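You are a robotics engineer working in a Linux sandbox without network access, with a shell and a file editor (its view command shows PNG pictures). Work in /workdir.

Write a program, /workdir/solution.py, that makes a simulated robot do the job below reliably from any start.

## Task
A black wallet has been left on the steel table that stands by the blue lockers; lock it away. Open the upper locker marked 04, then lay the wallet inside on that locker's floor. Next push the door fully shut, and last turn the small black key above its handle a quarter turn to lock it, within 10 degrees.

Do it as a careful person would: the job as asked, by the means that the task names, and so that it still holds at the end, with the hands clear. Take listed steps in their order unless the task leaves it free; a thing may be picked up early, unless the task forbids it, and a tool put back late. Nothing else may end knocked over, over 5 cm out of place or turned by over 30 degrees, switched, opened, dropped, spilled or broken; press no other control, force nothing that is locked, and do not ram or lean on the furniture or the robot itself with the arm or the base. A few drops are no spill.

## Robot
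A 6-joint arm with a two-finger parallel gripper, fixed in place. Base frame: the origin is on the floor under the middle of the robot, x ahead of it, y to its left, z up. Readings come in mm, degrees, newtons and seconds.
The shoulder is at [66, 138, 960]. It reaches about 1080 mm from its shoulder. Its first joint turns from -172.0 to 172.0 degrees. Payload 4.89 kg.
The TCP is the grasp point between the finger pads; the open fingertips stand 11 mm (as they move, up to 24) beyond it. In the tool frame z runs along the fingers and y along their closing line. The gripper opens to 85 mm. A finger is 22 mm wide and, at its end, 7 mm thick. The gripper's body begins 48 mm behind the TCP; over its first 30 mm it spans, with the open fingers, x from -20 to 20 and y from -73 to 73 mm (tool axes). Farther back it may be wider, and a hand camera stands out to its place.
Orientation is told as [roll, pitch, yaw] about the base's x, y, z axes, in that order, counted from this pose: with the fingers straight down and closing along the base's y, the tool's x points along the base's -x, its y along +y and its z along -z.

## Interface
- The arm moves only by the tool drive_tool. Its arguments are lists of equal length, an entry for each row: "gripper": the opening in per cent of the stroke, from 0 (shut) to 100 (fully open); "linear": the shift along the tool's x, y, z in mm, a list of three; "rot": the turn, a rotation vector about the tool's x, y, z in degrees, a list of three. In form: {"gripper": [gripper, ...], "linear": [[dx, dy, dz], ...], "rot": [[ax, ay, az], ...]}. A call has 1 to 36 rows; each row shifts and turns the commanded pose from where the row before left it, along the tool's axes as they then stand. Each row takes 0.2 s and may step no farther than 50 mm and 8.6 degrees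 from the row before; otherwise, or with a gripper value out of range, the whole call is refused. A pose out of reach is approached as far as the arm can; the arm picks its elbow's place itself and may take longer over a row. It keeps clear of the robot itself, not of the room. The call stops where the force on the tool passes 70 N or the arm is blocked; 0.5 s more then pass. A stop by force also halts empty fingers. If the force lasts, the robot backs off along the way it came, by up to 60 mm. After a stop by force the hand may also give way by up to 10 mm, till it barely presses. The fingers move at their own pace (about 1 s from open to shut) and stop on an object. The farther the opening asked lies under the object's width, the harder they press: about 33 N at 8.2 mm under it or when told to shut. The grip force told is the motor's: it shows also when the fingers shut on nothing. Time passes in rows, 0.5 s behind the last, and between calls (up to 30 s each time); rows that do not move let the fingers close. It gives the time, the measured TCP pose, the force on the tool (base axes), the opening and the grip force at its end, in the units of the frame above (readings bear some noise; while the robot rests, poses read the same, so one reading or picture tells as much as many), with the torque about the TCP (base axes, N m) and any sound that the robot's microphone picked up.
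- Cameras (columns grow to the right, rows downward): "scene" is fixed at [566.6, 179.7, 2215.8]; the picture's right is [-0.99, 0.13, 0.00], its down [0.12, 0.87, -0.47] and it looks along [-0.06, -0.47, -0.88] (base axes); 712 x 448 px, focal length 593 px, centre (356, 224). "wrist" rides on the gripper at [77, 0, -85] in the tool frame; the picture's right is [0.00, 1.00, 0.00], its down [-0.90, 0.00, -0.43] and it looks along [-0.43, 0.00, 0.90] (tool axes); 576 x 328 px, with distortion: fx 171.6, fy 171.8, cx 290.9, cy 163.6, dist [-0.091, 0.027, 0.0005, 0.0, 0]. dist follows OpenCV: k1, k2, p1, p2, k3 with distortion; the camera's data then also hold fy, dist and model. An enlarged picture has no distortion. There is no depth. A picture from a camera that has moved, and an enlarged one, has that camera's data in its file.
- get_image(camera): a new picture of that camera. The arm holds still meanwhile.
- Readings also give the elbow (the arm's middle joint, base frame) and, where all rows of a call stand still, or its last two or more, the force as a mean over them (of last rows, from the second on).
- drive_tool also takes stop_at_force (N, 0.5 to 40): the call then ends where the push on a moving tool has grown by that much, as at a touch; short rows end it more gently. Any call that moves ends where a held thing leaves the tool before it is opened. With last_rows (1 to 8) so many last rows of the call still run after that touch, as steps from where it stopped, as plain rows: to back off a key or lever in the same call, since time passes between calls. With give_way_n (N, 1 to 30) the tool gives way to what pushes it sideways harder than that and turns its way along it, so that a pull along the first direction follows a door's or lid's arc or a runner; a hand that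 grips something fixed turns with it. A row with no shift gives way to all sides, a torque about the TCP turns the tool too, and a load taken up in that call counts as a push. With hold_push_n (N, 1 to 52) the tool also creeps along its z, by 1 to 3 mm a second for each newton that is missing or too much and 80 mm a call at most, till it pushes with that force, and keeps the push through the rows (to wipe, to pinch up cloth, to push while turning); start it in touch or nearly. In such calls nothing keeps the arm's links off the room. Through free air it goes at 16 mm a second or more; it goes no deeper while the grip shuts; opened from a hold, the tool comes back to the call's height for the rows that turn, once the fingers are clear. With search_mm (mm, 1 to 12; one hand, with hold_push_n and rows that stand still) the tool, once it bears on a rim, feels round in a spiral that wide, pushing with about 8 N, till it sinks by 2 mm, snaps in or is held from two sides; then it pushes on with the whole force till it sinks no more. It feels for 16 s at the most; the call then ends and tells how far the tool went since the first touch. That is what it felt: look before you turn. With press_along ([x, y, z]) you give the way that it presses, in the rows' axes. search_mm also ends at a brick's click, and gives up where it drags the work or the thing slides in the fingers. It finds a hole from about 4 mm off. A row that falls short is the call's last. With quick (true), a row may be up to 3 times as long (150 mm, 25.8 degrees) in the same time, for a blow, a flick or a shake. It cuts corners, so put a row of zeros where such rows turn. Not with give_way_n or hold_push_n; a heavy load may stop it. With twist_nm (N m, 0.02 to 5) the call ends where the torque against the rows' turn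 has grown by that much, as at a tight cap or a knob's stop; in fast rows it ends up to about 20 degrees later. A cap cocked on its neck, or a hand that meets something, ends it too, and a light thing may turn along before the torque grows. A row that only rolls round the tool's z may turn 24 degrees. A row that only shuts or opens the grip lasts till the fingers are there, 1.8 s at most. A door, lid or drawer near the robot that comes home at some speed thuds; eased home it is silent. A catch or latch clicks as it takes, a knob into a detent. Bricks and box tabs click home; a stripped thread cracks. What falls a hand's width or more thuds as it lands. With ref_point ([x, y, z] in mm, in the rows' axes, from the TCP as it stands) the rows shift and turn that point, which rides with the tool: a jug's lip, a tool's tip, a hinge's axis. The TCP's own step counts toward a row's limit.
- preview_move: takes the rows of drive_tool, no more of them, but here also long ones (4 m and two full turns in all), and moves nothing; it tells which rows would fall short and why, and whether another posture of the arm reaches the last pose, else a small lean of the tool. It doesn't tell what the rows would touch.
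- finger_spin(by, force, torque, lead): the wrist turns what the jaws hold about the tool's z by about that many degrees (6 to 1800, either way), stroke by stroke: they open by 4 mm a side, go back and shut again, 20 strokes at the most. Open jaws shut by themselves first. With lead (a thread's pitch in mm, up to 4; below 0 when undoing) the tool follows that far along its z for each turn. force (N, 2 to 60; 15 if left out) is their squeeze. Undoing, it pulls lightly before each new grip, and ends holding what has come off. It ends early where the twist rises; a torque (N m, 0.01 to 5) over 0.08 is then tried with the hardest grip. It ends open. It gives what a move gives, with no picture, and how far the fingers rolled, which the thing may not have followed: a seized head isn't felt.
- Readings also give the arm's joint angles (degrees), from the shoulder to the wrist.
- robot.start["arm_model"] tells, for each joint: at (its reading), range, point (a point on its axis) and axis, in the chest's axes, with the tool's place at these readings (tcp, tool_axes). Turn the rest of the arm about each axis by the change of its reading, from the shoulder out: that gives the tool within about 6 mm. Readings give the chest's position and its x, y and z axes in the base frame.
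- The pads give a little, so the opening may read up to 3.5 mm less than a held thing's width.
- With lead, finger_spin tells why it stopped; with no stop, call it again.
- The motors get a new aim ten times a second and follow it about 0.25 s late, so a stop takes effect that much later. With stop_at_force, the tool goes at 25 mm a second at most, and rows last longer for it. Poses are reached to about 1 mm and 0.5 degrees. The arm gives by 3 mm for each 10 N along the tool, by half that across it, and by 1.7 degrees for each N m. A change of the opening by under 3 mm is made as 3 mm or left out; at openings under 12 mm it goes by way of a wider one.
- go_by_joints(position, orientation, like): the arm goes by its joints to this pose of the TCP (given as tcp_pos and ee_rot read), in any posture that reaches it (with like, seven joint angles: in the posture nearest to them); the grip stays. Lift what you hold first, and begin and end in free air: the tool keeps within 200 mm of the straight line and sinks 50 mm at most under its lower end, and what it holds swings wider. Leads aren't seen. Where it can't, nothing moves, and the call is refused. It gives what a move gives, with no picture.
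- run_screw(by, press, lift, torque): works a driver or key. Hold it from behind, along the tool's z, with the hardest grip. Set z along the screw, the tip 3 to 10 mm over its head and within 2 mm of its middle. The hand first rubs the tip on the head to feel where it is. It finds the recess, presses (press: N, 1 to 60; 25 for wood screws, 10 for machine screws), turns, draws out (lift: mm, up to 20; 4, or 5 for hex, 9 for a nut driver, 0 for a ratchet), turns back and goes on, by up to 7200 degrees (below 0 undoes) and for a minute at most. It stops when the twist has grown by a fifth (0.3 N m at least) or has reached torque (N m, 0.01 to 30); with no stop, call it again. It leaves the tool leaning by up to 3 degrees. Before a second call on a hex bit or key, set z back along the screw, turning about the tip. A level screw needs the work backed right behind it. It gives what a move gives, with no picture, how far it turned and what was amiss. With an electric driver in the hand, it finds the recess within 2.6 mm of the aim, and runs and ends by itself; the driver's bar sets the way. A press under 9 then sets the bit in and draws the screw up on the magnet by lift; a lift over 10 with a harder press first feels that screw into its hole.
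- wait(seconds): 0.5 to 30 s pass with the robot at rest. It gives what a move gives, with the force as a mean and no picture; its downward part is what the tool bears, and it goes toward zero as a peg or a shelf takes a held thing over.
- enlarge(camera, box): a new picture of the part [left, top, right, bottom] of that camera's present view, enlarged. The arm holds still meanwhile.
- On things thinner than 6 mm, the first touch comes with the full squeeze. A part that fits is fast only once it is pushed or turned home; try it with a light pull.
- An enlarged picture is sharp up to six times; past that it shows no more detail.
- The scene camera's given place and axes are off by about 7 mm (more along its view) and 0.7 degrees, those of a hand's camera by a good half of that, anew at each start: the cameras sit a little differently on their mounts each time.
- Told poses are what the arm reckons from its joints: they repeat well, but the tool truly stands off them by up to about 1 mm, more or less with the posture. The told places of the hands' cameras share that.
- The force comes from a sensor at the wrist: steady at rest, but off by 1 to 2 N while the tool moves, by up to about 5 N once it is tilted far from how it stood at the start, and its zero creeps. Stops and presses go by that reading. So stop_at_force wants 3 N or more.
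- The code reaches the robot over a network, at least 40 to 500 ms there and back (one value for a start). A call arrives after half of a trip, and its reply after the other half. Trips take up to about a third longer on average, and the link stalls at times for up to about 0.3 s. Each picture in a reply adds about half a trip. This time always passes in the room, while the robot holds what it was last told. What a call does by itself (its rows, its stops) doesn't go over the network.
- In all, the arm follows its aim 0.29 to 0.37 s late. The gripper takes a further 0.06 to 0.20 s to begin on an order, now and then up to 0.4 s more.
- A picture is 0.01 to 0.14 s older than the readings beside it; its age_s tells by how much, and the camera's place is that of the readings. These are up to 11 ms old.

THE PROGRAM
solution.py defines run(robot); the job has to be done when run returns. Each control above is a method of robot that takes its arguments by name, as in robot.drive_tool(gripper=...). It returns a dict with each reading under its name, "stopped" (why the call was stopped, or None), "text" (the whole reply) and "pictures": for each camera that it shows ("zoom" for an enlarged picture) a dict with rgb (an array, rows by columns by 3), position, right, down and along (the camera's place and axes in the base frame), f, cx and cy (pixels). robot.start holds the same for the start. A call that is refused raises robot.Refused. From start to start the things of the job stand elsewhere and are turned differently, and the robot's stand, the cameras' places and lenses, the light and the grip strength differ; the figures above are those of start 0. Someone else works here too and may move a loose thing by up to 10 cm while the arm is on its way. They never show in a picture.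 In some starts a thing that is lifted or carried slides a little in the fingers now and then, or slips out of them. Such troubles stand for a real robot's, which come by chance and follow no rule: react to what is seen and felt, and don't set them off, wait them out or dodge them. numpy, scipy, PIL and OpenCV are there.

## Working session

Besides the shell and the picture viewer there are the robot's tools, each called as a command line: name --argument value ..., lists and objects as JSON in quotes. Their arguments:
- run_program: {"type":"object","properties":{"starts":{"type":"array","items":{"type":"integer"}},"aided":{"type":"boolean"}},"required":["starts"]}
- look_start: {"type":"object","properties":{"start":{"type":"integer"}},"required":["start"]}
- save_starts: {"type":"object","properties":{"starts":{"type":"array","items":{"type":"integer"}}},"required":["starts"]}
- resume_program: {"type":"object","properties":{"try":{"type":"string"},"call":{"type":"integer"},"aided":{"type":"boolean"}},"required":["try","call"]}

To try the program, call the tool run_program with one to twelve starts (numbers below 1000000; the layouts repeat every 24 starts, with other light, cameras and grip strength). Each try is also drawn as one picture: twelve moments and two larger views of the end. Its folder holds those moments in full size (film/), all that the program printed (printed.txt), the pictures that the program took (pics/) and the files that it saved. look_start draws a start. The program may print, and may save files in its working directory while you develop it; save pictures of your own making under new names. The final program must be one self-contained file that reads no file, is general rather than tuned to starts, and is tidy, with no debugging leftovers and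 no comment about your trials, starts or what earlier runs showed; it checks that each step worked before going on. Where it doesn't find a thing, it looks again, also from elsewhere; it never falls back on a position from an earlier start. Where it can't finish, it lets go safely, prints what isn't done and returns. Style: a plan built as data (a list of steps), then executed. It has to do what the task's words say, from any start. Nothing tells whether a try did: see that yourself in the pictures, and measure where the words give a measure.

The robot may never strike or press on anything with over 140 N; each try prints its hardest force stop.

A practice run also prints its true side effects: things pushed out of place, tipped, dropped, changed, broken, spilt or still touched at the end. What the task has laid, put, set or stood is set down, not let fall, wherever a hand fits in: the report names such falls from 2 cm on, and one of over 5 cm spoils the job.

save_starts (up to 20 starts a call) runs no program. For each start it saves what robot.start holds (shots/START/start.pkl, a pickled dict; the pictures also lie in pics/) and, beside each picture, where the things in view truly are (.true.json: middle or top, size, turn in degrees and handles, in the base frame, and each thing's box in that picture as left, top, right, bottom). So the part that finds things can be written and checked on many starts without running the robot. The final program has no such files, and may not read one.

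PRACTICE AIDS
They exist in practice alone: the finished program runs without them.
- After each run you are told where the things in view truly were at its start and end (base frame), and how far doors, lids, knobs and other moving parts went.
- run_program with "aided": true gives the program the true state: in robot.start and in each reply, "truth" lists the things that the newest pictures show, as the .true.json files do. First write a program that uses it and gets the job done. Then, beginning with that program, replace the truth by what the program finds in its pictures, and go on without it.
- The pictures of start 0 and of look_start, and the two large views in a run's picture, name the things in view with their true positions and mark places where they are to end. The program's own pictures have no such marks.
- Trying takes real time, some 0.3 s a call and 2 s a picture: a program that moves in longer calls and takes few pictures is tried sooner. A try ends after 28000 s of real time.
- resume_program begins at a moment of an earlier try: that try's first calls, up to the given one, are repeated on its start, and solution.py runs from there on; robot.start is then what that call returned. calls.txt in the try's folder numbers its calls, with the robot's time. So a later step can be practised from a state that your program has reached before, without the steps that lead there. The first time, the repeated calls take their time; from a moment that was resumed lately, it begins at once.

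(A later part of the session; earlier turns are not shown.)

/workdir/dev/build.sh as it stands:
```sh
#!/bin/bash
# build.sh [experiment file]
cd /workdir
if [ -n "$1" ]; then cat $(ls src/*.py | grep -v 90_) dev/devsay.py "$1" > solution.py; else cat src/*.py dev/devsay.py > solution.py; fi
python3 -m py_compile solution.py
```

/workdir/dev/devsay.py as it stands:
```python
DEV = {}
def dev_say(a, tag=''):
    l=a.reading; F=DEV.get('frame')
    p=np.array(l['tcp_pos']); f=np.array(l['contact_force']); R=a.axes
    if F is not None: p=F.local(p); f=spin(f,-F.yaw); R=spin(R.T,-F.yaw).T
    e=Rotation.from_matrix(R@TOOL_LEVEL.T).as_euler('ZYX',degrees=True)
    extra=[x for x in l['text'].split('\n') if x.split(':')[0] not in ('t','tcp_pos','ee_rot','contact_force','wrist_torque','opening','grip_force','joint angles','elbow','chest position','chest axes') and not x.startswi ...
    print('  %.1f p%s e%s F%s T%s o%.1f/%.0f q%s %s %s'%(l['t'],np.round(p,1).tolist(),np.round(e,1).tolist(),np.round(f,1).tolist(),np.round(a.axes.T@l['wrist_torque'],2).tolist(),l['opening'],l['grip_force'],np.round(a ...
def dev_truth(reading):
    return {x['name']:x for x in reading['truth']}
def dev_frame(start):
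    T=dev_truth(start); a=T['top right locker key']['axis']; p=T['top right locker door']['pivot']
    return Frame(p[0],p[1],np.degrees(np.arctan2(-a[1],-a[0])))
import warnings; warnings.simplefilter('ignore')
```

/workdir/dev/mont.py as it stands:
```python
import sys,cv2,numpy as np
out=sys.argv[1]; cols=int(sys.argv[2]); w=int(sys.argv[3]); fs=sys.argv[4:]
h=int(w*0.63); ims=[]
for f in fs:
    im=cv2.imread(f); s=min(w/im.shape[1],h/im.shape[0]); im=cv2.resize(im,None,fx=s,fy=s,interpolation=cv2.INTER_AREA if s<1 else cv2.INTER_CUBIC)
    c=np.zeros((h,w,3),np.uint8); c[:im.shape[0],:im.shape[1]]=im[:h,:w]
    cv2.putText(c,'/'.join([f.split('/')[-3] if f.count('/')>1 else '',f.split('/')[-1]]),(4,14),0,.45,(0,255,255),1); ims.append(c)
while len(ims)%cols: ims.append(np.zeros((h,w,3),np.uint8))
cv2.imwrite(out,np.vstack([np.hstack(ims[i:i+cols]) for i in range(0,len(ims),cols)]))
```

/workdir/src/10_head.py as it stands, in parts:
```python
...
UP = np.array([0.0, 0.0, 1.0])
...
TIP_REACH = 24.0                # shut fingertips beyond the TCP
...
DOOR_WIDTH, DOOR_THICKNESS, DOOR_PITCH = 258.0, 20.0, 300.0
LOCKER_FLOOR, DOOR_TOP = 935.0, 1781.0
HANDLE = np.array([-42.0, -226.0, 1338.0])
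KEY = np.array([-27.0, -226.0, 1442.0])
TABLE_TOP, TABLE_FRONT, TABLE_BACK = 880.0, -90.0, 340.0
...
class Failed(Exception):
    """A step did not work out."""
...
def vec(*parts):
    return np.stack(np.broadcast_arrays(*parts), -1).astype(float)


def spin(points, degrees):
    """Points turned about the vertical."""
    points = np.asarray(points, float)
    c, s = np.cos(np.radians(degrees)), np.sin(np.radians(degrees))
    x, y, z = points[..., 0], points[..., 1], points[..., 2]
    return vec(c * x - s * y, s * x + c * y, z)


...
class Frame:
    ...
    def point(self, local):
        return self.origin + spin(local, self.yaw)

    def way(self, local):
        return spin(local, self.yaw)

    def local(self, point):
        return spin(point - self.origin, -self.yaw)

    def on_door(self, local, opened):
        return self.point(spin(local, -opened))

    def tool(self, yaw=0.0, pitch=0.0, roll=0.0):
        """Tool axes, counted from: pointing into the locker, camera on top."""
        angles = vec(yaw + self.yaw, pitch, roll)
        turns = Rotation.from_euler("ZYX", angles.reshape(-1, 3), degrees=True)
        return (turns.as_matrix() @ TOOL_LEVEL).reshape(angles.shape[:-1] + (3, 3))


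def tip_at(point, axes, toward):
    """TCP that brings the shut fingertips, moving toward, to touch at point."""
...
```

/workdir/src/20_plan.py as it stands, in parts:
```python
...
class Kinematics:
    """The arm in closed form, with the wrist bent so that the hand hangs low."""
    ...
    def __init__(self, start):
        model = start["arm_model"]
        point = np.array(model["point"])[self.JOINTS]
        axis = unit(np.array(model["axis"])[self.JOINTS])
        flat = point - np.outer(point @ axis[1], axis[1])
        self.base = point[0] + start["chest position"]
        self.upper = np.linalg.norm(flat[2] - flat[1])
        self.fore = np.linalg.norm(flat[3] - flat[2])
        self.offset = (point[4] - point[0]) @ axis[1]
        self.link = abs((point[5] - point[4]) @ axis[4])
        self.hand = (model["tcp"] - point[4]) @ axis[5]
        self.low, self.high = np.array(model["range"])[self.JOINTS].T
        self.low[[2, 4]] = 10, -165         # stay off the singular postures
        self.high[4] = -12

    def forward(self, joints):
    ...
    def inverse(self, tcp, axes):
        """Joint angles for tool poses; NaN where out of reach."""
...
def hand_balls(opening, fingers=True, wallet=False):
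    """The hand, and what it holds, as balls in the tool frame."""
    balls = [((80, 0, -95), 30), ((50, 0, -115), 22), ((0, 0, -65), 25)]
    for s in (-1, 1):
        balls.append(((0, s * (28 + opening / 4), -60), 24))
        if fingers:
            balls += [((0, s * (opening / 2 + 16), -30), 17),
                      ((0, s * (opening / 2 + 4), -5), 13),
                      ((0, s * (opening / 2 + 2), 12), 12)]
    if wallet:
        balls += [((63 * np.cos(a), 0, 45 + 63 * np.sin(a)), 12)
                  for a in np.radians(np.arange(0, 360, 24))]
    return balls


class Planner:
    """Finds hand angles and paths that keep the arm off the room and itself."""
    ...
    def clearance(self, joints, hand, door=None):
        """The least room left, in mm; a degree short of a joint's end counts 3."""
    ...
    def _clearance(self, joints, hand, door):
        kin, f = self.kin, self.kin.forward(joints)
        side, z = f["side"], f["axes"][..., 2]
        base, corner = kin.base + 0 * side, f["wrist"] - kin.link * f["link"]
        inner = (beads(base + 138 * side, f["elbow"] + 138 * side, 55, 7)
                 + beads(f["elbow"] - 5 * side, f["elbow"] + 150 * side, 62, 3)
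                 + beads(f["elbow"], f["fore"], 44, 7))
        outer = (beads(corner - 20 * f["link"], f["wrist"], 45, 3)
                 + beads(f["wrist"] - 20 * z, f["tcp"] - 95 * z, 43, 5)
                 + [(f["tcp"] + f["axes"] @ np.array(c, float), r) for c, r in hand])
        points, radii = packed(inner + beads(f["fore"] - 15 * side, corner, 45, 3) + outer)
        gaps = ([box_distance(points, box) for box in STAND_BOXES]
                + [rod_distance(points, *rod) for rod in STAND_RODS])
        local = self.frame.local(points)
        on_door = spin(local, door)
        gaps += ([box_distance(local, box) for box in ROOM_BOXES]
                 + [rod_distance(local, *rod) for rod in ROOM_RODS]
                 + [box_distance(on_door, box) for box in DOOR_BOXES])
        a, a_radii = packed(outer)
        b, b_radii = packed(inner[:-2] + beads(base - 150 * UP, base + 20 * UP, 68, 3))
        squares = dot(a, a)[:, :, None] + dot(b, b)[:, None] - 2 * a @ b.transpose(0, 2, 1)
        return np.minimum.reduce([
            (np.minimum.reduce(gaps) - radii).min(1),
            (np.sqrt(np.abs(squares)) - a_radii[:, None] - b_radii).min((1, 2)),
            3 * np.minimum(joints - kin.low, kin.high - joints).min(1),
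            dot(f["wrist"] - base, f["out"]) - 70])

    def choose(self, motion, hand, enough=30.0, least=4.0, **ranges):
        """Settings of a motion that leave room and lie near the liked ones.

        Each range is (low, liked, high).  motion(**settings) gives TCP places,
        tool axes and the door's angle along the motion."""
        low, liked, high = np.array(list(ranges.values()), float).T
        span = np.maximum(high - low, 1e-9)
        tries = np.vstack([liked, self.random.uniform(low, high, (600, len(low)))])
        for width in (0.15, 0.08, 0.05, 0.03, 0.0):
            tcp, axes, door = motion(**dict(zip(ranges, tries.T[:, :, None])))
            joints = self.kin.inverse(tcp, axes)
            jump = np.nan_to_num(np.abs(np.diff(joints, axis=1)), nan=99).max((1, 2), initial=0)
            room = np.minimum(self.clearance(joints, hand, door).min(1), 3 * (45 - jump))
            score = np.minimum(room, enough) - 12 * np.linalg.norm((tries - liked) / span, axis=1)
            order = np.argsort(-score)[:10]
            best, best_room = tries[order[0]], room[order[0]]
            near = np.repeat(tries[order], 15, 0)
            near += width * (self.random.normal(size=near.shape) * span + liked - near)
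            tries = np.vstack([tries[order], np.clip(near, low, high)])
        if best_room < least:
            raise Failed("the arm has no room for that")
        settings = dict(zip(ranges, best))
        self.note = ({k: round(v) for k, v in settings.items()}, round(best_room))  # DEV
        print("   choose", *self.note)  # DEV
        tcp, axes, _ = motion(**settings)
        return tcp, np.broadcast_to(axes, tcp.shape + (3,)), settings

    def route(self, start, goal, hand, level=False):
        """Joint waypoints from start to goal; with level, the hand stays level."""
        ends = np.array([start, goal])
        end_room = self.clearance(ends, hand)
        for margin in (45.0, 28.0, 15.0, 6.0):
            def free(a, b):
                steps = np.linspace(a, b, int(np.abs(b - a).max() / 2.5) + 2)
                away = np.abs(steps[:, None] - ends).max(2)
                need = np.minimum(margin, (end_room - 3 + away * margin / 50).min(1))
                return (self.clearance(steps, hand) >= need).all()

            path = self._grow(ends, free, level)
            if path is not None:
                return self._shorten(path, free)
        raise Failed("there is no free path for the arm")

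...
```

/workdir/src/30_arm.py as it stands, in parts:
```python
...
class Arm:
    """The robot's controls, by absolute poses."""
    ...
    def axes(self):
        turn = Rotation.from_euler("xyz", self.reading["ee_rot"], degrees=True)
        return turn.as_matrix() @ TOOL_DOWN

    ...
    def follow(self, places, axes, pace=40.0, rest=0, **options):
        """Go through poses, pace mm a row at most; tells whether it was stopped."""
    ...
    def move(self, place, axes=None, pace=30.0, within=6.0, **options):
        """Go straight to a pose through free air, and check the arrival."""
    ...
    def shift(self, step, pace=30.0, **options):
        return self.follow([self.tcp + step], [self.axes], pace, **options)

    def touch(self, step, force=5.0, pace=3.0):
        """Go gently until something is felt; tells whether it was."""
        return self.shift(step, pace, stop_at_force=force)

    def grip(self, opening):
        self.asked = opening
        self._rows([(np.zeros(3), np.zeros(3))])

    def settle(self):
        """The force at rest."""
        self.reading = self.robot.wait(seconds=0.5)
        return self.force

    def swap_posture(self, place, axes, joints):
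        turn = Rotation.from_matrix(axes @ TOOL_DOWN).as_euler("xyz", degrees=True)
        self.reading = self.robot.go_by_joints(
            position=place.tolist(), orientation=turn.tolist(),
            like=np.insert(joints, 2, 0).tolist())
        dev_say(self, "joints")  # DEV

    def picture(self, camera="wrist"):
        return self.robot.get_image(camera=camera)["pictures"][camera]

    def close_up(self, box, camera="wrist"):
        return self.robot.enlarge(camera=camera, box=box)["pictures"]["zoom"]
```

```bash
cd /workdir; head -14 runs/006_start4/printed.txt | cut -c1-330; python3 dev/mont.py /tmp/m.png 3 560 $(ls runs/006_start4/pics/*.png | tail -n +3)
```

```text
  1.7 p[-478.4, -17.5, 1229.1] e[44.9, 89.9, -180.0] F[0.1, 0.1, -0.1] T[-0.01, 0.04, 0.0] o85.2/0 q[-5, -22, 94, 73, 90, -5]  
  5.5 p[-159.9, -300.4, 1338.3] e[-0.0, 0.0, -0.1] F[0.6, 2.2, -1.0] T[-0.32, 0.08, 0.04] o85.2/0 q[-73, -26, 102, -14, -62, 0] joints 
  7.3 p[-159.9, -300.3, 1338.3] e[-0.0, 0.1, -0.1] F[0.8, 2.3, -0.9] T[-0.32, 0.08, 0.04] o0.0/29 q[-73, -26, 102, -14, -62, 0]  mean force: [2.07, 1.16, -0.92]
   choose {'yaw': -5, 'pitch': 45, 'roll': 2} 30
   route 2 16
  11.9 p[115.3, -571.5, 952.2] e[-4.9, 44.8, 2.4] F[0.1, 0.2, 0.4] T[0.02, -0.08, -0.0] o0.0/29 q[-79, 45, 55, -38, -70, -19]  
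  13.2 p[115.3, -571.2, 952.5] e[-5.1, 44.9, 2.3] F[0.3, 0.3, 0.4] T[0.01, -0.09, 0.0] o0.0/29 q[-79, 45, 55, -38, -70, -19]  mean force: [0.28, 0.04, 0.31]
  16.4 p[115.1, -571.8, 923.3] e[-5.1, 44.9, 2.3] F[0.3, -0.0, 1.1] T[-0.02, -0.07, -0.01] o0.0/29 q[-79, 46, 58, -35, -70, -19] {'stop_at_force': 5} stopped in row 13: the force on the tool changed by as much as was asked; the commanded pose now lies on the row's line, as far along as the tool got
  17.4 p[115.2, -571.7, 923.3] e[-5.1, 44.9, 2.3] F[0.3, -0.0, 1.0] T[-0.04, -0.07, -0.01] o0.0/29 q[-79, 46, 58, -35, -70, -19]  mean force: [0.26, -0.19, 1.09]
  22.2 p[-78.4, -558.7, 922.6] e[-5.1, 44.6, 2.2] F[2.7, 0.6, 5.9] T[-0.01, 0.0, 0.01] o0.0/29 q[-92, 23, 98, -22, -62, -30] {'hold_push_n': 8, 'press_along': [-0.7083398377245288, 0.02832789142910891, 0.7053029170927687]} 
  23.2 p[-78.3, -558.8, 922.6] e[-5.1, 44.6, 2.2] F[2.8, 0.8, 5.9] T[-0.05, 0.02, 0.01] o0.0/29 q[-92, 23, 98, -22, -62, -30]  mean force: [2.39, -1.42, 5.83]
  24.4 p[-78.9, -558.8, 960.3] e[-4.8, 44.9, 2.6] F[0.4, 0.5, -0.5] T[-0.04, -0.01, 0.0] o0.0/28 q[-92, 21, 94, -28, -62, -30]  
[{'name': 'top right locker door', 'centre': [656.0, -317.0, 1357.0], 'handles': [[553.0, -352.0, 1338.0]], 'moves': 'turns', 'axis': [0.0, 0.0, -1.0], 'pivot': [741.0, -221.0, 1358.0], 'now': 0.0, 'shut_open': [0.0, 105.0]}, {'name': 'wallet', 'centre': [296.0, -569.0, 889.0], 'size': [110.0, 92.0, 18.0], 'yaw': -42.0, 'tilt': 
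   route 2 4
```

View /tmp/m.png

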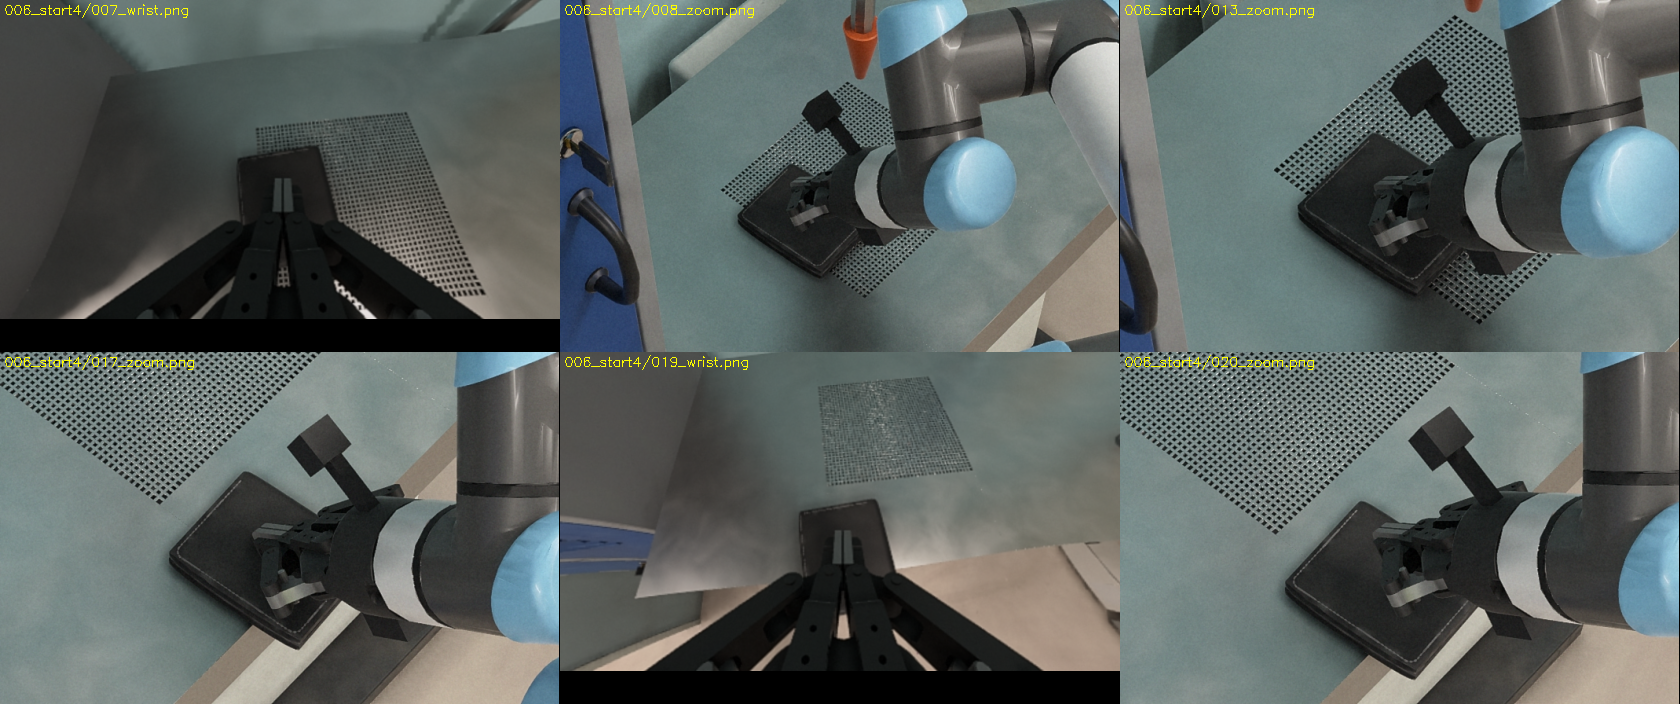

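```bash
cd /workdir; python3 - <<'E'
import re
s=open('src/20_plan.py').read()
s=s.replace('''    balls = [((80, 0, -95), 30), ((50, 0, -115), 22), ((0, 0, -65), 25)]
    for s in (-1, 1):
        balls.append(((0, s * (28 + opening / 4), -60), 24))
        if fingers:
            balls += [((0, s * (opening / 2 + 16), -30), 17),
                      ((0, s * (opening / 2 + 4), -5), 13),
''','''    balls = [((84, 0, -99), 26), ((55, 0, -110), 18), ((-45, 0, -125), 20), ((0, 0, -65), 25)]
    for s in (-1, 1):
        balls += [((0, s * (34 + opening / 5), -60), 22), ((0, s * (opening / 2 + 16), -30), 17)]
        if fingers:
            balls += [((0, s * (opening / 2 + 4), -5), 13),
''')
open('src/20_plan.py','w').write(s)
E
cat > dev/exp2.py <<'E'
SHUT, TIPLESS = hand_balls(0), hand_balls(0, fingers=False)
IN = np.array([1.0, 0, 0])
def clear_of_handle(h): return h+260*(h>1240)
class Job:
    def __init__(self,robot):
        self.robot=robot; self.arm=Arm(robot); self.kin=Kinematics(robot.start); self.plan=Planner(self.kin)
        self.frame=self.plan.frame=DEV['frame']=dev_frame(robot.start)
    def truth(self):
        r=self.robot.get_image(camera='wrist'); T=dev_truth(r)
        out={k:(v.get('now'),) if 'now' in v else (np.round(self.frame.local(np.array(v['centre']))).tolist(),v['yaw']-self.frame.yaw,v['tilt']) for k,v in T.items() if 'left' not in k}
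        print('   TRUTH',out); return T
    def zoom(self,P,wd=160):
        sc=self.robot.start['pictures']['scene']
        d=P-sc['position']; u=sc['cx']+sc['f']*(d@sc['right'])/(d@sc['along']); v=sc['cy']+sc['f']*(d@sc['down'])/(d@sc['along'])
        u=np.clip(u,wd/2,712-wd/2); v=np.clip(v,wd*.32,448-wd*.32)
        self.arm.close_up([int(u-wd/2),int(v-wd*.31),int(u+wd/2),int(v+wd*.31)],'scene')
    def travel(self,place,axes,hand,level=False):
        arm=self.arm
        path=self.plan.route(arm.joints,self.kin.inverse(place,axes),hand,level)
        joints=[]
        for a,b in zip(path,path[1:]):
            length=np.linalg.norm(np.diff(self.kin.forward(np.linspace(a,b,9))['tcp'],axis=0),axis=1).sum()
            joints+=list(np.linspace(a,b,int(max(np.abs(b-a).max()/5,length/36))+2)[1:])
        f=self.kin.forward(np.array(joints)); print('   route',len(path),len(joints))
        if arm.follow(f['tcp'],f['axes'],48): raise Failed('stopped')
        if np.linalg.norm(arm.tcp-place)>1.5: arm.move(place,axes)
    def start(self):
        arm,F=self.arm,self.frame
        arm.move(np.array([340,0,1300.]))
        p=F.point([-200,-330,1400]); R=F.tool(5)
        arm.swap_posture(p,R,self.kin.inverse(p,R))
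    def pull(self):
        arm,F=self.arm,self.frame
        t=np.linspace(0,1,16); top=45
        def motion(pitch,tilt,yaw,lag):
            opened=np.r_[0,top*t,top]+0*pitch; s=opened/top
            R=F.tool(yaw+lag*s-opened,pitch+tilt*s)
            back=np.r_[65,0*t,55][:,None]
            return F.on_door(HANDLE,opened)-back*R[...,2],R,opened
        P,R,_=self.plan.choose(motion,hand_balls(25,False),enough=22,pitch=(-15,0,15),tilt=(-15,0,15),yaw=(-15,0,15),lag=(0,0,45))
        arm.asked=45
        self.travel(P[0],R[0],hand_balls(45)); arm.move(P[1],R[1],15); arm.grip(0)
        arm.follow(P[2:-1],R[2:-1],7,rest=1); arm.grip(45); arm.move(P[-1],R[-1]); self.plan.door=top; self.truth()
    def swing(self,top=88):
        arm,F=self.arm,self.frame; t=np.linspace(0,1,10); th0=self.plan.door
        def motion(height,pitch,tilt,first,last,roll):
            s=np.r_[0,t,1]+0*pitch; opened=th0+(top-th0)*s
            R=F.tool(first+(last-first)*s-opened,pitch+tilt*s,roll)
            spot=vec(DOOR_THICKNESS+np.r_[35,0*t,30],-228,clear_of_handle(height))
            return tip_at(F.on_door(spot,opened),R,F.way(spin(-IN,-opened))),R,opened
        P,R,_=self.plan.choose(motion,TIPLESS,enough=25,height=(1020,1200,1450),pitch=(-30,0,30),tilt=(-20,0,20),first=(85,110,170),last=(90,120,185),roll=(-150,0,150))
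        arm.asked=0
        self.travel(P[0],R[0],SHUT); self.truth()
        arm.follow(P[1:-1],R[1:-1],9,rest=1); arm.move(P[-1],R[-1]); self.plan.door=top; self.truth(); self.arm.picture('scene')
    def look(self):
        F=self.frame
        def motion(x,y,z,yaw,pitch):
            return F.point(vec(x,y,z)),F.tool(yaw,pitch),self.plan.door
        P,R,_=self.plan.choose(motion,hand_balls(85),enough=45,x=(-150,-80,-30),y=(-700,-560,-450),z=(1020,1060,1150),yaw=(-50,-10,10),pitch=(30,45,55))
        self.arm.asked=85
        self.travel(P[0],R[0],hand_balls(85)); T=self.truth()
        return F.local(np.array(T['wallet']['centre']))
    def drag(self,a,b):
        arm,F=self.arm,self.frame; t=np.linspace(0,1,6)[:,None]
        def motion(yaw,pitch,roll):
            pts=np.vstack([a+22*UP,a+(b-a)*t,b+30*UP]); R=F.tool(yaw+0*pts[:,0],pitch,roll)
            return tip_at(F.point(pts),R,-UP),R,self.plan.door
        P,R,_=self.plan.choose(motion,TIPLESS,yaw=(-60,0,40),pitch=(22,42,55),roll=(-90,0,90))
        arm.grip(0); self.travel(P[0],R[0],SHUT)
        if not arm.touch(-30*UP,4): raise Failed('no touch')
        arm.shift(F.way(b-a),10,hold_push_n=7,press_along=(arm.axes.T@-UP).tolist())
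        arm.shift(35*UP); self.truth()
    def pinch_poses(self,c,yaw,roll,edge,back):
        F=self.frame
        R=F.tool(yaw+0*back,0,roll); a=np.radians(yaw)
        d=(c[...,0]-edge+3+11*np.abs(np.sin(a)))/np.cos(a)+TIP_REACH
        return F.point(c)-(d+back)[...,None]*R[...,2],R
    def fetch(self):
        arm,F=self.arm,self.frame
        w=self.look()
        def motion(y,yaw):
            P,R=self.pinch_poses(vec(TABLE_FRONT+16,y,889),yaw,90,TABLE_FRONT,np.array([75,40,0.])); return P,R,self.plan.door
        _,_,s=self.plan.choose(motion,hand_balls(50,False),y=(-750,-450,-420),yaw=(-40,0,0))
        self.drag(w+[0,0,9],np.array([TABLE_FRONT+16,s['y'],898]))
        w=F.local(np.array(self.truth()['wallet']['centre']))
        P,R=self.pinch_poses(w,s['yaw'],90,TABLE_FRONT,np.array([75,0.]))
        arm.asked=50; self.travel(P[0],R[0],hand_balls(50)); self.truth(); arm.move(P[1],R[1],12); self.zoom(arm.tcp)
        arm.grip(0); self.truth(); arm.shift(75*UP,15); T=self.truth(); self.zoom(arm.tcp)
        self.held=arm.axes.T@(np.array(T['wallet']['centre'])-arm.tcp); print('held',self.held)
    def lay(self):
        arm,F=self.arm,self.frame
        def motion(y,yaw,high):
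            R=F.tool(yaw+np.zeros(2),0,90)
            return tip_at(F.point(vec(-3,y,LOCKER_FLOOR+9+high*np.array([1,0]))),R,F.way(IN)),R,self.plan.door
        P,R,s=self.plan.choose(motion,hand_balls(50,False),y=(-160,-135,-110),yaw=(-15,0,20),high=(25,25,30))
        self.travel(P[0],R[0],hand_balls(18,wallet=True),level=True); self.truth()
        if not arm.touch(-40*UP,3,2): raise Failed('no floor')
        self.zoom(arm.tcp); self.truth()
        arm.grip(45); self.truth(); arm.shift(-55*arm.axes[:,2],15); T=self.truth()
        w=F.local(np.array(T['wallet']['centre']))
        a=w+[10,0,9]; self.drag(a,np.array([130,-130,a[2]]))
        def motion(x,y,z,yaw,pitch):
            return F.point(vec(x,y,z)),F.tool(yaw,pitch),self.plan.door
        P,R,_=self.plan.choose(motion,hand_balls(85),enough=30,x=(-80,-20,30),y=(-170,-140,-110),z=(1000,1030,1100),yaw=(-20,0,30),pitch=(10,25,40))
        self.arm.asked=85
        self.travel(P[0],R[0],hand_balls(85)); T=self.truth()
    def shut(self):
        arm,F=self.arm,self.frame; t=np.linspace(0,1,14); th0=self.plan.door
        def motion(height,pitch,end_pitch,first,last,roll):
            s=np.r_[0,t,1]+0*pitch; opened=th0*(1-s)
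            R=F.tool(first-th0+(last-first+th0)*s,pitch+(end_pitch-pitch)*s,roll)
            spot=vec(-np.r_[35,0*t,50],-228,clear_of_handle(height))
            return tip_at(F.on_door(spot,opened),R,F.way(spin(IN,-opened))),R,opened
        P,R,_=self.plan.choose(motion,TIPLESS,enough=25,height=(1000,1180,1450),pitch=(-35,0,35),end_pitch=(-25,0,25),first=(20,65,88),last=(-25,0,20),roll=(-150,0,150))
        arm.grip(0)
        self.travel(P[0],R[0],SHUT); self.truth(); self.arm.picture('scene')
        arm.follow(P[1:-2],R[1:-2],9); self.truth()
        arm.follow([P[-2]+F.way(6*IN)],[R[-2]],2,stop_at_force=15); self.truth()
        arm.shift(0*IN,hold_push_n=20,rest=5,press_along=(arm.axes.T@F.way(IN)).tolist())
        print('gap',F.local(arm.tcp)-F.local(P[-2]))
        arm.move(P[-1],R[-1]); self.plan.door=0; self.truth()
    def lock(self):
        arm,F=self.arm,self.frame
        R=F.tool(); p=F.point(KEY-[9,0,0])
        arm.asked=35
        self.travel(p-50*R[:,2],R,hand_balls(35)); self.truth(); arm.move(p,R,10); arm.settle(); dev_say(arm); arm.grip(0); arm.settle(); dev_say(arm); self.truth()
        for r in (-10,-30,-60,-85,-90,-94,-98):
            arm.follow([p],[F.tool(0,0,r)],twist_nm=.5); self.truth()
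        arm.grip(35); arm.shift(-70*R[:,2]); self.truth()
        self.travel(p-90*R[:,2],R,hand_balls(35)); self.truth()
def run(robot):
    j=Job(robot)
    for n in 'start pull swing fetch lay shut lock'.split():
        print('##',n); getattr(j,n)()
E
dev/build.sh dev/exp2.py
cat > dev/fake.py <<'E'
# kinematic stand-in for the robot: checks the planning without the simulator
import sys,runpy,time; sys.path.insert(0,'/workdir/dev')
import numpy as np, pickle, json
from scipy.spatial.transform import Rotation
E
echo ok
```

```text
ok
```

run_program --starts '[4]' --aided true

```text
start 4: the program crashed; ended at 2 s after 2 calls; force stops 0; side effects: none; picture: runs/007_start4/film.png
truly, at the start (base frame, mm): top right locker door middle [656.0, -317.0, 1357.0], turned to 0.0 degrees (shut 0.0, open 105.0); wallet middle [423.0, -714.0, 889.0], turned -42.0 degrees; top right locker key middle [584.0, -383.0, 1437.0], turned to 0.0 degrees (shut 90.0, open 0.0); top left locker door middle [868.0, -105.0, 1357.0], turned to 0.0 degrees (shut 0.0, open 105.0); top left locker key middle [796.0, -171.0, 1437.0], turned to 0.0 degrees (shut 90.0, open 0.0)
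truly, at the end (base frame, mm): top right locker door middle [656.0, -317.0, 1357.0], turned to 0.0 degrees (shut 0.0, open 105.0); wallet middle [423.0, -714.0, 889.0], turned -42.0 degrees; top right locker key middle [584.0, -383.0, 1437.0], turned to 0.0 degrees (shut 90.0, open 0.0)
truly, parts that move: top right locker door turns from 0 (shut) to 105 (open) degrees: 0 at the start, 0 to 0 on the way, 0 at the end; top right locker key turns from 90 (shut) to 0 (open) degrees: 0 at the start, 0 to 0 on the way, 0 at the end; top left locker door turns from 0 (shut) to 105 (open) degrees: 0 at the start, 0 to 0 on the way, 0 at the end; top left locker key turns from 90 (shut) to 0 (open) degrees: 0 at the start, 0 to 0 on the way, 0 at the end
## start
  2.2 p[-440.7, -128.0, 1300.5] e[71.6, 89.8, -153.4] F[0.3, 0.1, -0.1] T[-0.02, 0.06, 0.03] o85.2/0 q[-29, -27, 86, 59, 90, -29]  
Traceback (most recent call last):
  File "solution.py", line 596, in run
    print('##',n); getattr(j,n)()
                   ~~~~~~~~~~~~^^
  File "solution.py", line 493, in start
    arm.swap_posture(p,R,self.kin.inverse(p,R))
    ~~~~~~~~~~~~~~~~^^^^^^^^^^^^^^^^^^^^^^^^^^^
  File "solution.py", line 437, in swap_posture
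    self.reading = self.robot.go_by_joints(
                   ~~~~~~~~~~~~~~~~~~~~~~~^
Refused: it found no way there; nothing moved
```

```bash
cd /workdir; python3 - <<'E'
s=open('src/20_plan.py').read()
s=s.replace('''        self.low[[2, 4]] = 10, -165         # stay off the singular postures
        self.high[4] = -12
''','''        self.low[2] = 10                    # stay off the stretched elbow
''')
s=s.replace('''            3 * np.minimum(joints - kin.low, kin.high - joints).min(1),
''','''            3 * np.minimum(joints - kin.low, kin.high - joints).min(1),
            6 * (75 - np.abs(np.abs(joints[:, 4]) - 87)),       # off the straight wrist
''')
s=s.replace('''    def route(self, start''','''    def crossing(self, start, hand):
        """Two postures in open space, either side of the straight wrist."""
        liked = np.array([self.frame.yaw - 50, -15, 95, 20, 22, 0])
        tries = liked + self.random.uniform(-1, 1, (1500, 6)) * [45, 30, 35, 40, 0, 20]
        pairs = np.stack([tries, tries * [1, 1, 1, 1, -1, 1]], 1)
        room = np.minimum(self.clearance(pairs, hand).min(1), 60)
        return pairs[np.argmax(room - 0.05 * np.abs(tries - (liked + start) / 2).sum(1))]

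    def route(self, start''')
s=s.replace('''                return (self.clearance(steps, hand) >= need).all()
''','''                return (self.clearance(steps, hand) >= need).all()
''')
s=s.replace("end_room = self.clearance(ends, hand)\n","end_room = np.maximum(self.clearance(ends, hand), -20)\n")
open('src/20_plan.py','w').write(s)
s=open('dev/exp2.py').read()
s=s.replace('''    def travel(self,place,axes,hand,level=False):
        arm=self.arm
        path=self.plan.route(arm.joints,self.kin.inverse(place,axes),hand,level)
''','''    def travel(self,place,axes,hand,level=False):
        self.travel_joints(self.kin.inverse(place,axes),hand,level)
        if np.linalg.norm(self.arm.tcp-place)>1.5: self.arm.move(place,axes)
    def travel_joints(self,goal,hand,level=False):
        arm=self.arm
        path=self.plan.route(arm.joints,goal,hand,level)
''')
s=s.replace('''raise Failed('stopped')
        if np.linalg.norm(arm.tcp-place)>1.5: arm.move(place,axes)
''','''raise Failed('stopped')
        print('   joint error',np.round(arm.joints-goal,1))
''')
s=s.replace('''        arm.move(np.array([340,0,1300.]))
        p=F.point([-200,-330,1400]); R=F.tool(5)
        arm.swap_posture(p,R,self.kin.inverse(p,R))
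''','''        a,b=self.plan.crossing(arm.joints,hand_balls(85)); print(a,self.plan.clearance(np.array([arm.joints,a,b]),hand_balls(85)))
        self.travel_joints(a,hand_balls(85)); f=self.kin.forward(b)
        arm.swap_posture(f['tcp'][0],f['axes'][0],b)
''')
open('dev/exp2.py','w').write(s)
E
dev/build.sh dev/exp2.py
```

```text
(no output)
```

run_program --starts '[4]' --aided true

```text
start 4: the program crashed; ended at 45 s after 14 calls; force stops 0; side effects: none; picture: runs/008_start4/film.png
truly, at the start (base frame, mm): top right locker door middle [656.0, -317.0, 1357.0], turned to 0.0 degrees (shut 0.0, open 105.0); wallet middle [423.0, -714.0, 889.0], turned -42.0 degrees; top right locker key middle [584.0, -383.0, 1437.0], turned to 0.0 degrees (shut 90.0, open 0.0); top left locker door middle [868.0, -105.0, 1357.0], turned to 0.0 degrees (shut 0.0, open 105.0); top left locker key middle [796.0, -171.0, 1437.0], turned to 0.0 degrees (shut 90.0, open 0.0)
truly, at the end (base frame, mm): top right locker door middle [613.0, -229.0, 1357.0], turned to 44.8 degrees (shut 0.0, open 105.0); wallet middle [423.0, -714.0, 889.0], turned -42.0 degrees; top right locker floor top [814.0, -474.0, 935.0], turned -135.0 degrees; top right locker key middle [515.0, -225.0, 1437.0], turned to 0.0 degrees (shut 90.0, open 0.0); top left locker key middle [796.0, -171.0, 1437.0], turned to 0.0 degrees (shut 90.0, open 0.0); top left locker door middle [868.0, -105.0, 1357.0], turned to 0.0 degrees (shut 0.0, open 105.0)
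truly, parts that move: top right locker door turns from 0 (shut) to 105 (open) degrees: 0 at the start, 0 to 44.8 on the way, 44.8 at the end; top right locker key turns from 90 (shut) to 0 (open) degrees: 0 at the start, 0 to 0 on the way, 0 at the end; top left locker door turns from 0 (shut) to 105 (open) degrees: 0 at the start, 0 to 0 on the way, 0 at the end; top left locker key turns from 90 (shut) to 0 (open) degrees: 0 at the start, 0 to 0 on the way, 0 at the end
F[1.1, 1.4, -0.7] T[-0.17, 0.08, 0.04] o45.2/0 q[-57, -16, 97, -9, -73, 1]  
   joint error [ 0.2 -0.   0.1 -0.  -0.2  0.3]
  14.1 p[-42.3, -225.7, 1338.3] e[4.7, -1.1, -0.1] F[0.3, 1.7, -0.9] T[-0.24, 0.11, 0.04] o45.2/0 q[-54, -7, 90, -6, -76, 0]  
  15.8 p[-42.4, -225.8, 1338.3] e[4.6, -1.1, 0.1] F[0.6, 1.6, -1.1] T[-0.31, 0.41, 0.13] o11.2/36 q[-54, -7, 90, -6, -76, 0]  mean force: [1.34, 0.99, -0.85]
  22.6 p[-190.1, -130.9, 1338.4] e[-29.5, -1.8, 0.3] F[-1.1, 0.3, 1.7] T[-0.46, 0.1, 0.38] o11.2/36 q[-12, -4, 87, -3, -152, -3]  
  24.5 p[-190.2, -130.8, 1338.4] e[-29.5, -1.8, 0.4] F[1.0, 2.4, -0.9] T[-0.39, 0.1, 0.09] o44.8/0 q[-12, -4, 87, -3, -152, -3]  mean force: [2.19, 0.93, -0.93]
  25.6 p[-236.8, -103.0, 1336.2] e[-29.0, -1.5, -0.6] F[1.0, 2.3, -0.8] T[-0.37, 0.09, 0.1] o44.8/0 q[-4, -4, 88, -2, -160, -4]  
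   TRUTH {'top right locker door': (44.8,), 'wallet': ([124.0, -573.0, 889.0], np.float64(3.0), 0), 'top right locker key': (0.0,)}
## swing
   choose {'height': 1217, 'pitch': -15, 'tilt': -2, 'first': 129, 'last': 132, 'roll': -105} 25
   route 8 62
  34.9 p[-456.8, -35.1, 1721.4] e[155.4, -36.0, -135.1] F[0.6, 4.0, -3.2] T[-0.61, 0.02, -0.09] o0.0/29 q[-34, -6, 78, 120, -62, 22]  
  42.8 p[-110.7, -242.9, 1230.0] e[83.4, -16.8, -103.9] F[0.4, 2.4, -2.2] T[-0.33, -0.09, 0.02] o0.0/29 q[-76, 23, 111, 188, -30, 44]  
  43.6 p[-114.6, -224.2, 1210.5] e[84.1, -15.4, -104.7] F[0.6, 2.1, -2.5] T[-0.34, -0.05, 0.02] o0.0/29 q[-75, 24, 113, 192, -28, 44]  
   joint error [ 0.  -0.   0.4  0.2  0.   0.1]
  44.5 p[-113.9, -225.2, 1212.6] e[84.2, -15.3, -104.8] F[0.6, 2.1, -2.7] T[-0.36, -0.1, 0.02] o0.0/28 q[-75, 24, 112, 192, -28, 44]  
Traceback (most recent call last):
  File "solution.py", line 607, in run
    print('##',n); getattr(j,n)()
                   ~~~~~~~~~~~~^^
  File "solution.py", line 526, in swing
    self.travel(P[0],R[0],SHUT); self.truth()
                                 ~~~~~~~~~~^^
  File "solution.py", line 480, in truth
    out={k:(v.get('now'),) if 'now' in v else (np.round(self.frame.local(np.array(v['centre']))).tolist(),v['yaw']-self.frame.yaw,v['tilt']) for k,v in T.items() if 'left' not in k}
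                                                                                  ~^^^^^^^^^^
KeyError: 'centre'
```

```bash
cd /workdir; python3 - <<'E'
s=open('src/20_plan.py').read()
s=s.replace('''            score = np.minimum(room, enough) - 12 * np.linalg.norm((tries - liked) / span, axis=1)
''','''            odd = np.nan_to_num(np.abs(joints[..., 3] - joints[..., 1] - joints[..., 2] + 100).max(1))
            score = (np.minimum(room, enough) - np.maximum(odd - 60, 0) / 8
                     - 12 * np.linalg.norm((tries - liked) / span, axis=1))
''')
open('src/20_plan.py','w').write(s)
s=open('dev/exp2.py').read()
s=s.replace("if 'left' not in k}","if 'left' not in k and 'floor' not in k}")
s=s.replace('''            R=F.tool(first+(last-first)*s-opened,pitch+tilt*s,roll)
            spot=vec(DOOR_THICKNESS+np.r_[35,0*t,30],-228,clear_of_handle(height))
''','''            heading=first+(last-first)*s
            R=F.tool(heading-opened,pitch+tilt*s,roll); lean=np.radians(np.minimum(heading,90))
            spot=vec(DOOR_THICKNESS+30*np.cos(lean)+np.r_[35,0*t,30],30*np.sin(lean)-DOOR_WIDTH,clear_of_handle(height))
''')
s=s.replace("first=(85,110,170),last=(90,120,185)","first=(50,75,170),last=(60,100,185)")
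open('dev/exp2.py','w').write(s)
E
dev/build.sh dev/exp2.py
```

```text
(no output)
```

run_program --starts '[4]' --aided true

```text
start 4: the program crashed; ended at 44 s after 16 calls; force stops 0; side effects: none; picture: runs/009_start4/film.png
truly, at the start (base frame, mm): top right locker door middle [656.0, -317.0, 1357.0], turned to 0.0 degrees (shut 0.0, open 105.0); wallet middle [423.0, -714.0, 889.0], turned -42.0 degrees; top right locker key middle [584.0, -383.0, 1437.0], turned to 0.0 degrees (shut 90.0, open 0.0); top left locker door middle [868.0, -105.0, 1357.0], turned to 0.0 degrees (shut 0.0, open 105.0); top left locker key middle [796.0, -171.0, 1437.0], turned to 0.0 degrees (shut 90.0, open 0.0)
truly, at the end (base frame, mm): top right locker door middle [640.0, -141.0, 1357.0], turned to 86.9 degrees (shut 0.0, open 105.0); wallet middle [423.0, -714.0, 889.0], turned -42.0 degrees; top right locker floor top [814.0, -474.0, 935.0], turned -135.0 degrees; top right locker key middle [570.0, -73.0, 1437.0], turned to 0.0 degrees (shut 90.0, open 0.0); top left locker key middle [796.0, -171.0, 1437.0], turned to 0.0 degrees (shut 90.0, open 0.0); top left locker door middle [868.0, -105.0, 1357.0], turned to 0.0 degrees (shut 0.0, open 105.0)
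truly, parts that move: top right locker door turns from 0 (shut) to 105 (open) degrees: 0 at the start, 0 to 86.9 on the way, 86.9 at the end; top right locker key turns from 90 (shut) to 0 (open) degrees: 0 at the start, 0 to 0 on the way, 0 at the end; top left locker door turns from 0 (shut) to 105 (open) degrees: 0 at the start, 0 to 0 on the way, 0 at the end; top left locker key turns from 90 (shut) to 0 (open) degrees: 0 at the start, 0 to 0 on the way, 0 at the end
.2] F[1.0, 2.1, -0.9] T[-0.34, 0.1, 0.09] o44.8/0 q[-12, -4, 87, -3, -152, -3]  mean force: [1.6, 0.83, -0.07]
  25.0 p[-237.6, -103.9, 1336.9] e[-29.1, -1.7, -0.2] F[1.2, 2.3, -0.9] T[-0.41, 0.09, 0.1] o44.8/0 q[-4, -4, 88, -2, -160, -5]  
   TRUTH {'top right locker door': (45.0,), 'wallet': ([124.0, -573.0, 889.0], np.float64(3.0), 0), 'top right locker key': (0.0,)}
## swing
   choose {'height': 1219, 'pitch': 8, 'tilt': 0, 'first': 81, 'last': 101, 'roll': -42} 8
   route 10 38
  34.8 p[-124.7, -237.7, 1216.6] e[31.1, 8.7, -38.7] F[1.0, 0.6, -1.4] T[-0.06, 0.11, 0.02] o0.0/29 q[-77, -11, 105, -14, -28, -56]  
  35.9 p[-132.5, -227.4, 1218.3] e[35.7, 7.2, -42.2] F[0.6, 0.8, -1.7] T[-0.12, 0.12, 0.03] o0.0/29 q[-78, -10, 105, -14, -22, -60]  
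   joint error [ 0.  -0.5  0.8  1.3 -0.1  1.4]
   TRUTH {'top right locker door': (45.0,), 'wallet': ([124.0, -573.0, 889.0], np.float64(3.0), 0), 'top right locker key': (0.0,)}
  43.0 p[-248.0, -45.5, 1218.4] e[12.8, 7.9, -42.5] F[0.9, 1.1, -1.2] T[-0.15, 0.02, 0.04] o0.0/28 q[-19, -19, 110, -6, -103, -41]  
  44.1 p[-247.1, -75.6, 1219.4] e[12.9, 7.9, -42.5] F[0.8, 1.8, -0.8] T[-0.16, -0.1, 0.03] o0.0/29 q[-26, -23, 113, -8, -96, -42]  
   TRUTH {'top right locker door': (86.9,), 'wallet': ([124.0, -573.0, 889.0], np.float64(3.0), 0), 'top right locker key': (0.0,)}
## fetch
   choose {'x': -80, 'y': -560, 'z': 1060, 'yaw': -10, 'pitch': 45} 50
Traceback (most recent call last):
  File "solution.py", line 610, in run
    print('##',n); getattr(j,n)()
                   ~~~~~~~~~~~~^^
  File "solution.py", line 556, in fetch
    w=self.look()
  File "solution.py", line 537, in look
    self.travel(P[0],R[0],hand_balls(85)); T=self.truth()
    ~~~~~~~~~~~^^^^^^^^^^^^^^^^^^^^^^^^^^
  File "solution.py", line 490, in travel
    self.travel_joints(self.kin.inverse(place,axes),hand,level)
                       ~~~~~~~~~~~~~~~~^^^^^^^^^^^^
  File "solution.py", line 186, in inverse
    link = unit(np.cross(side, z))
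                ~~~~~~~~^^^^^^^^^
ValueError: At least one array has zero dimension
```

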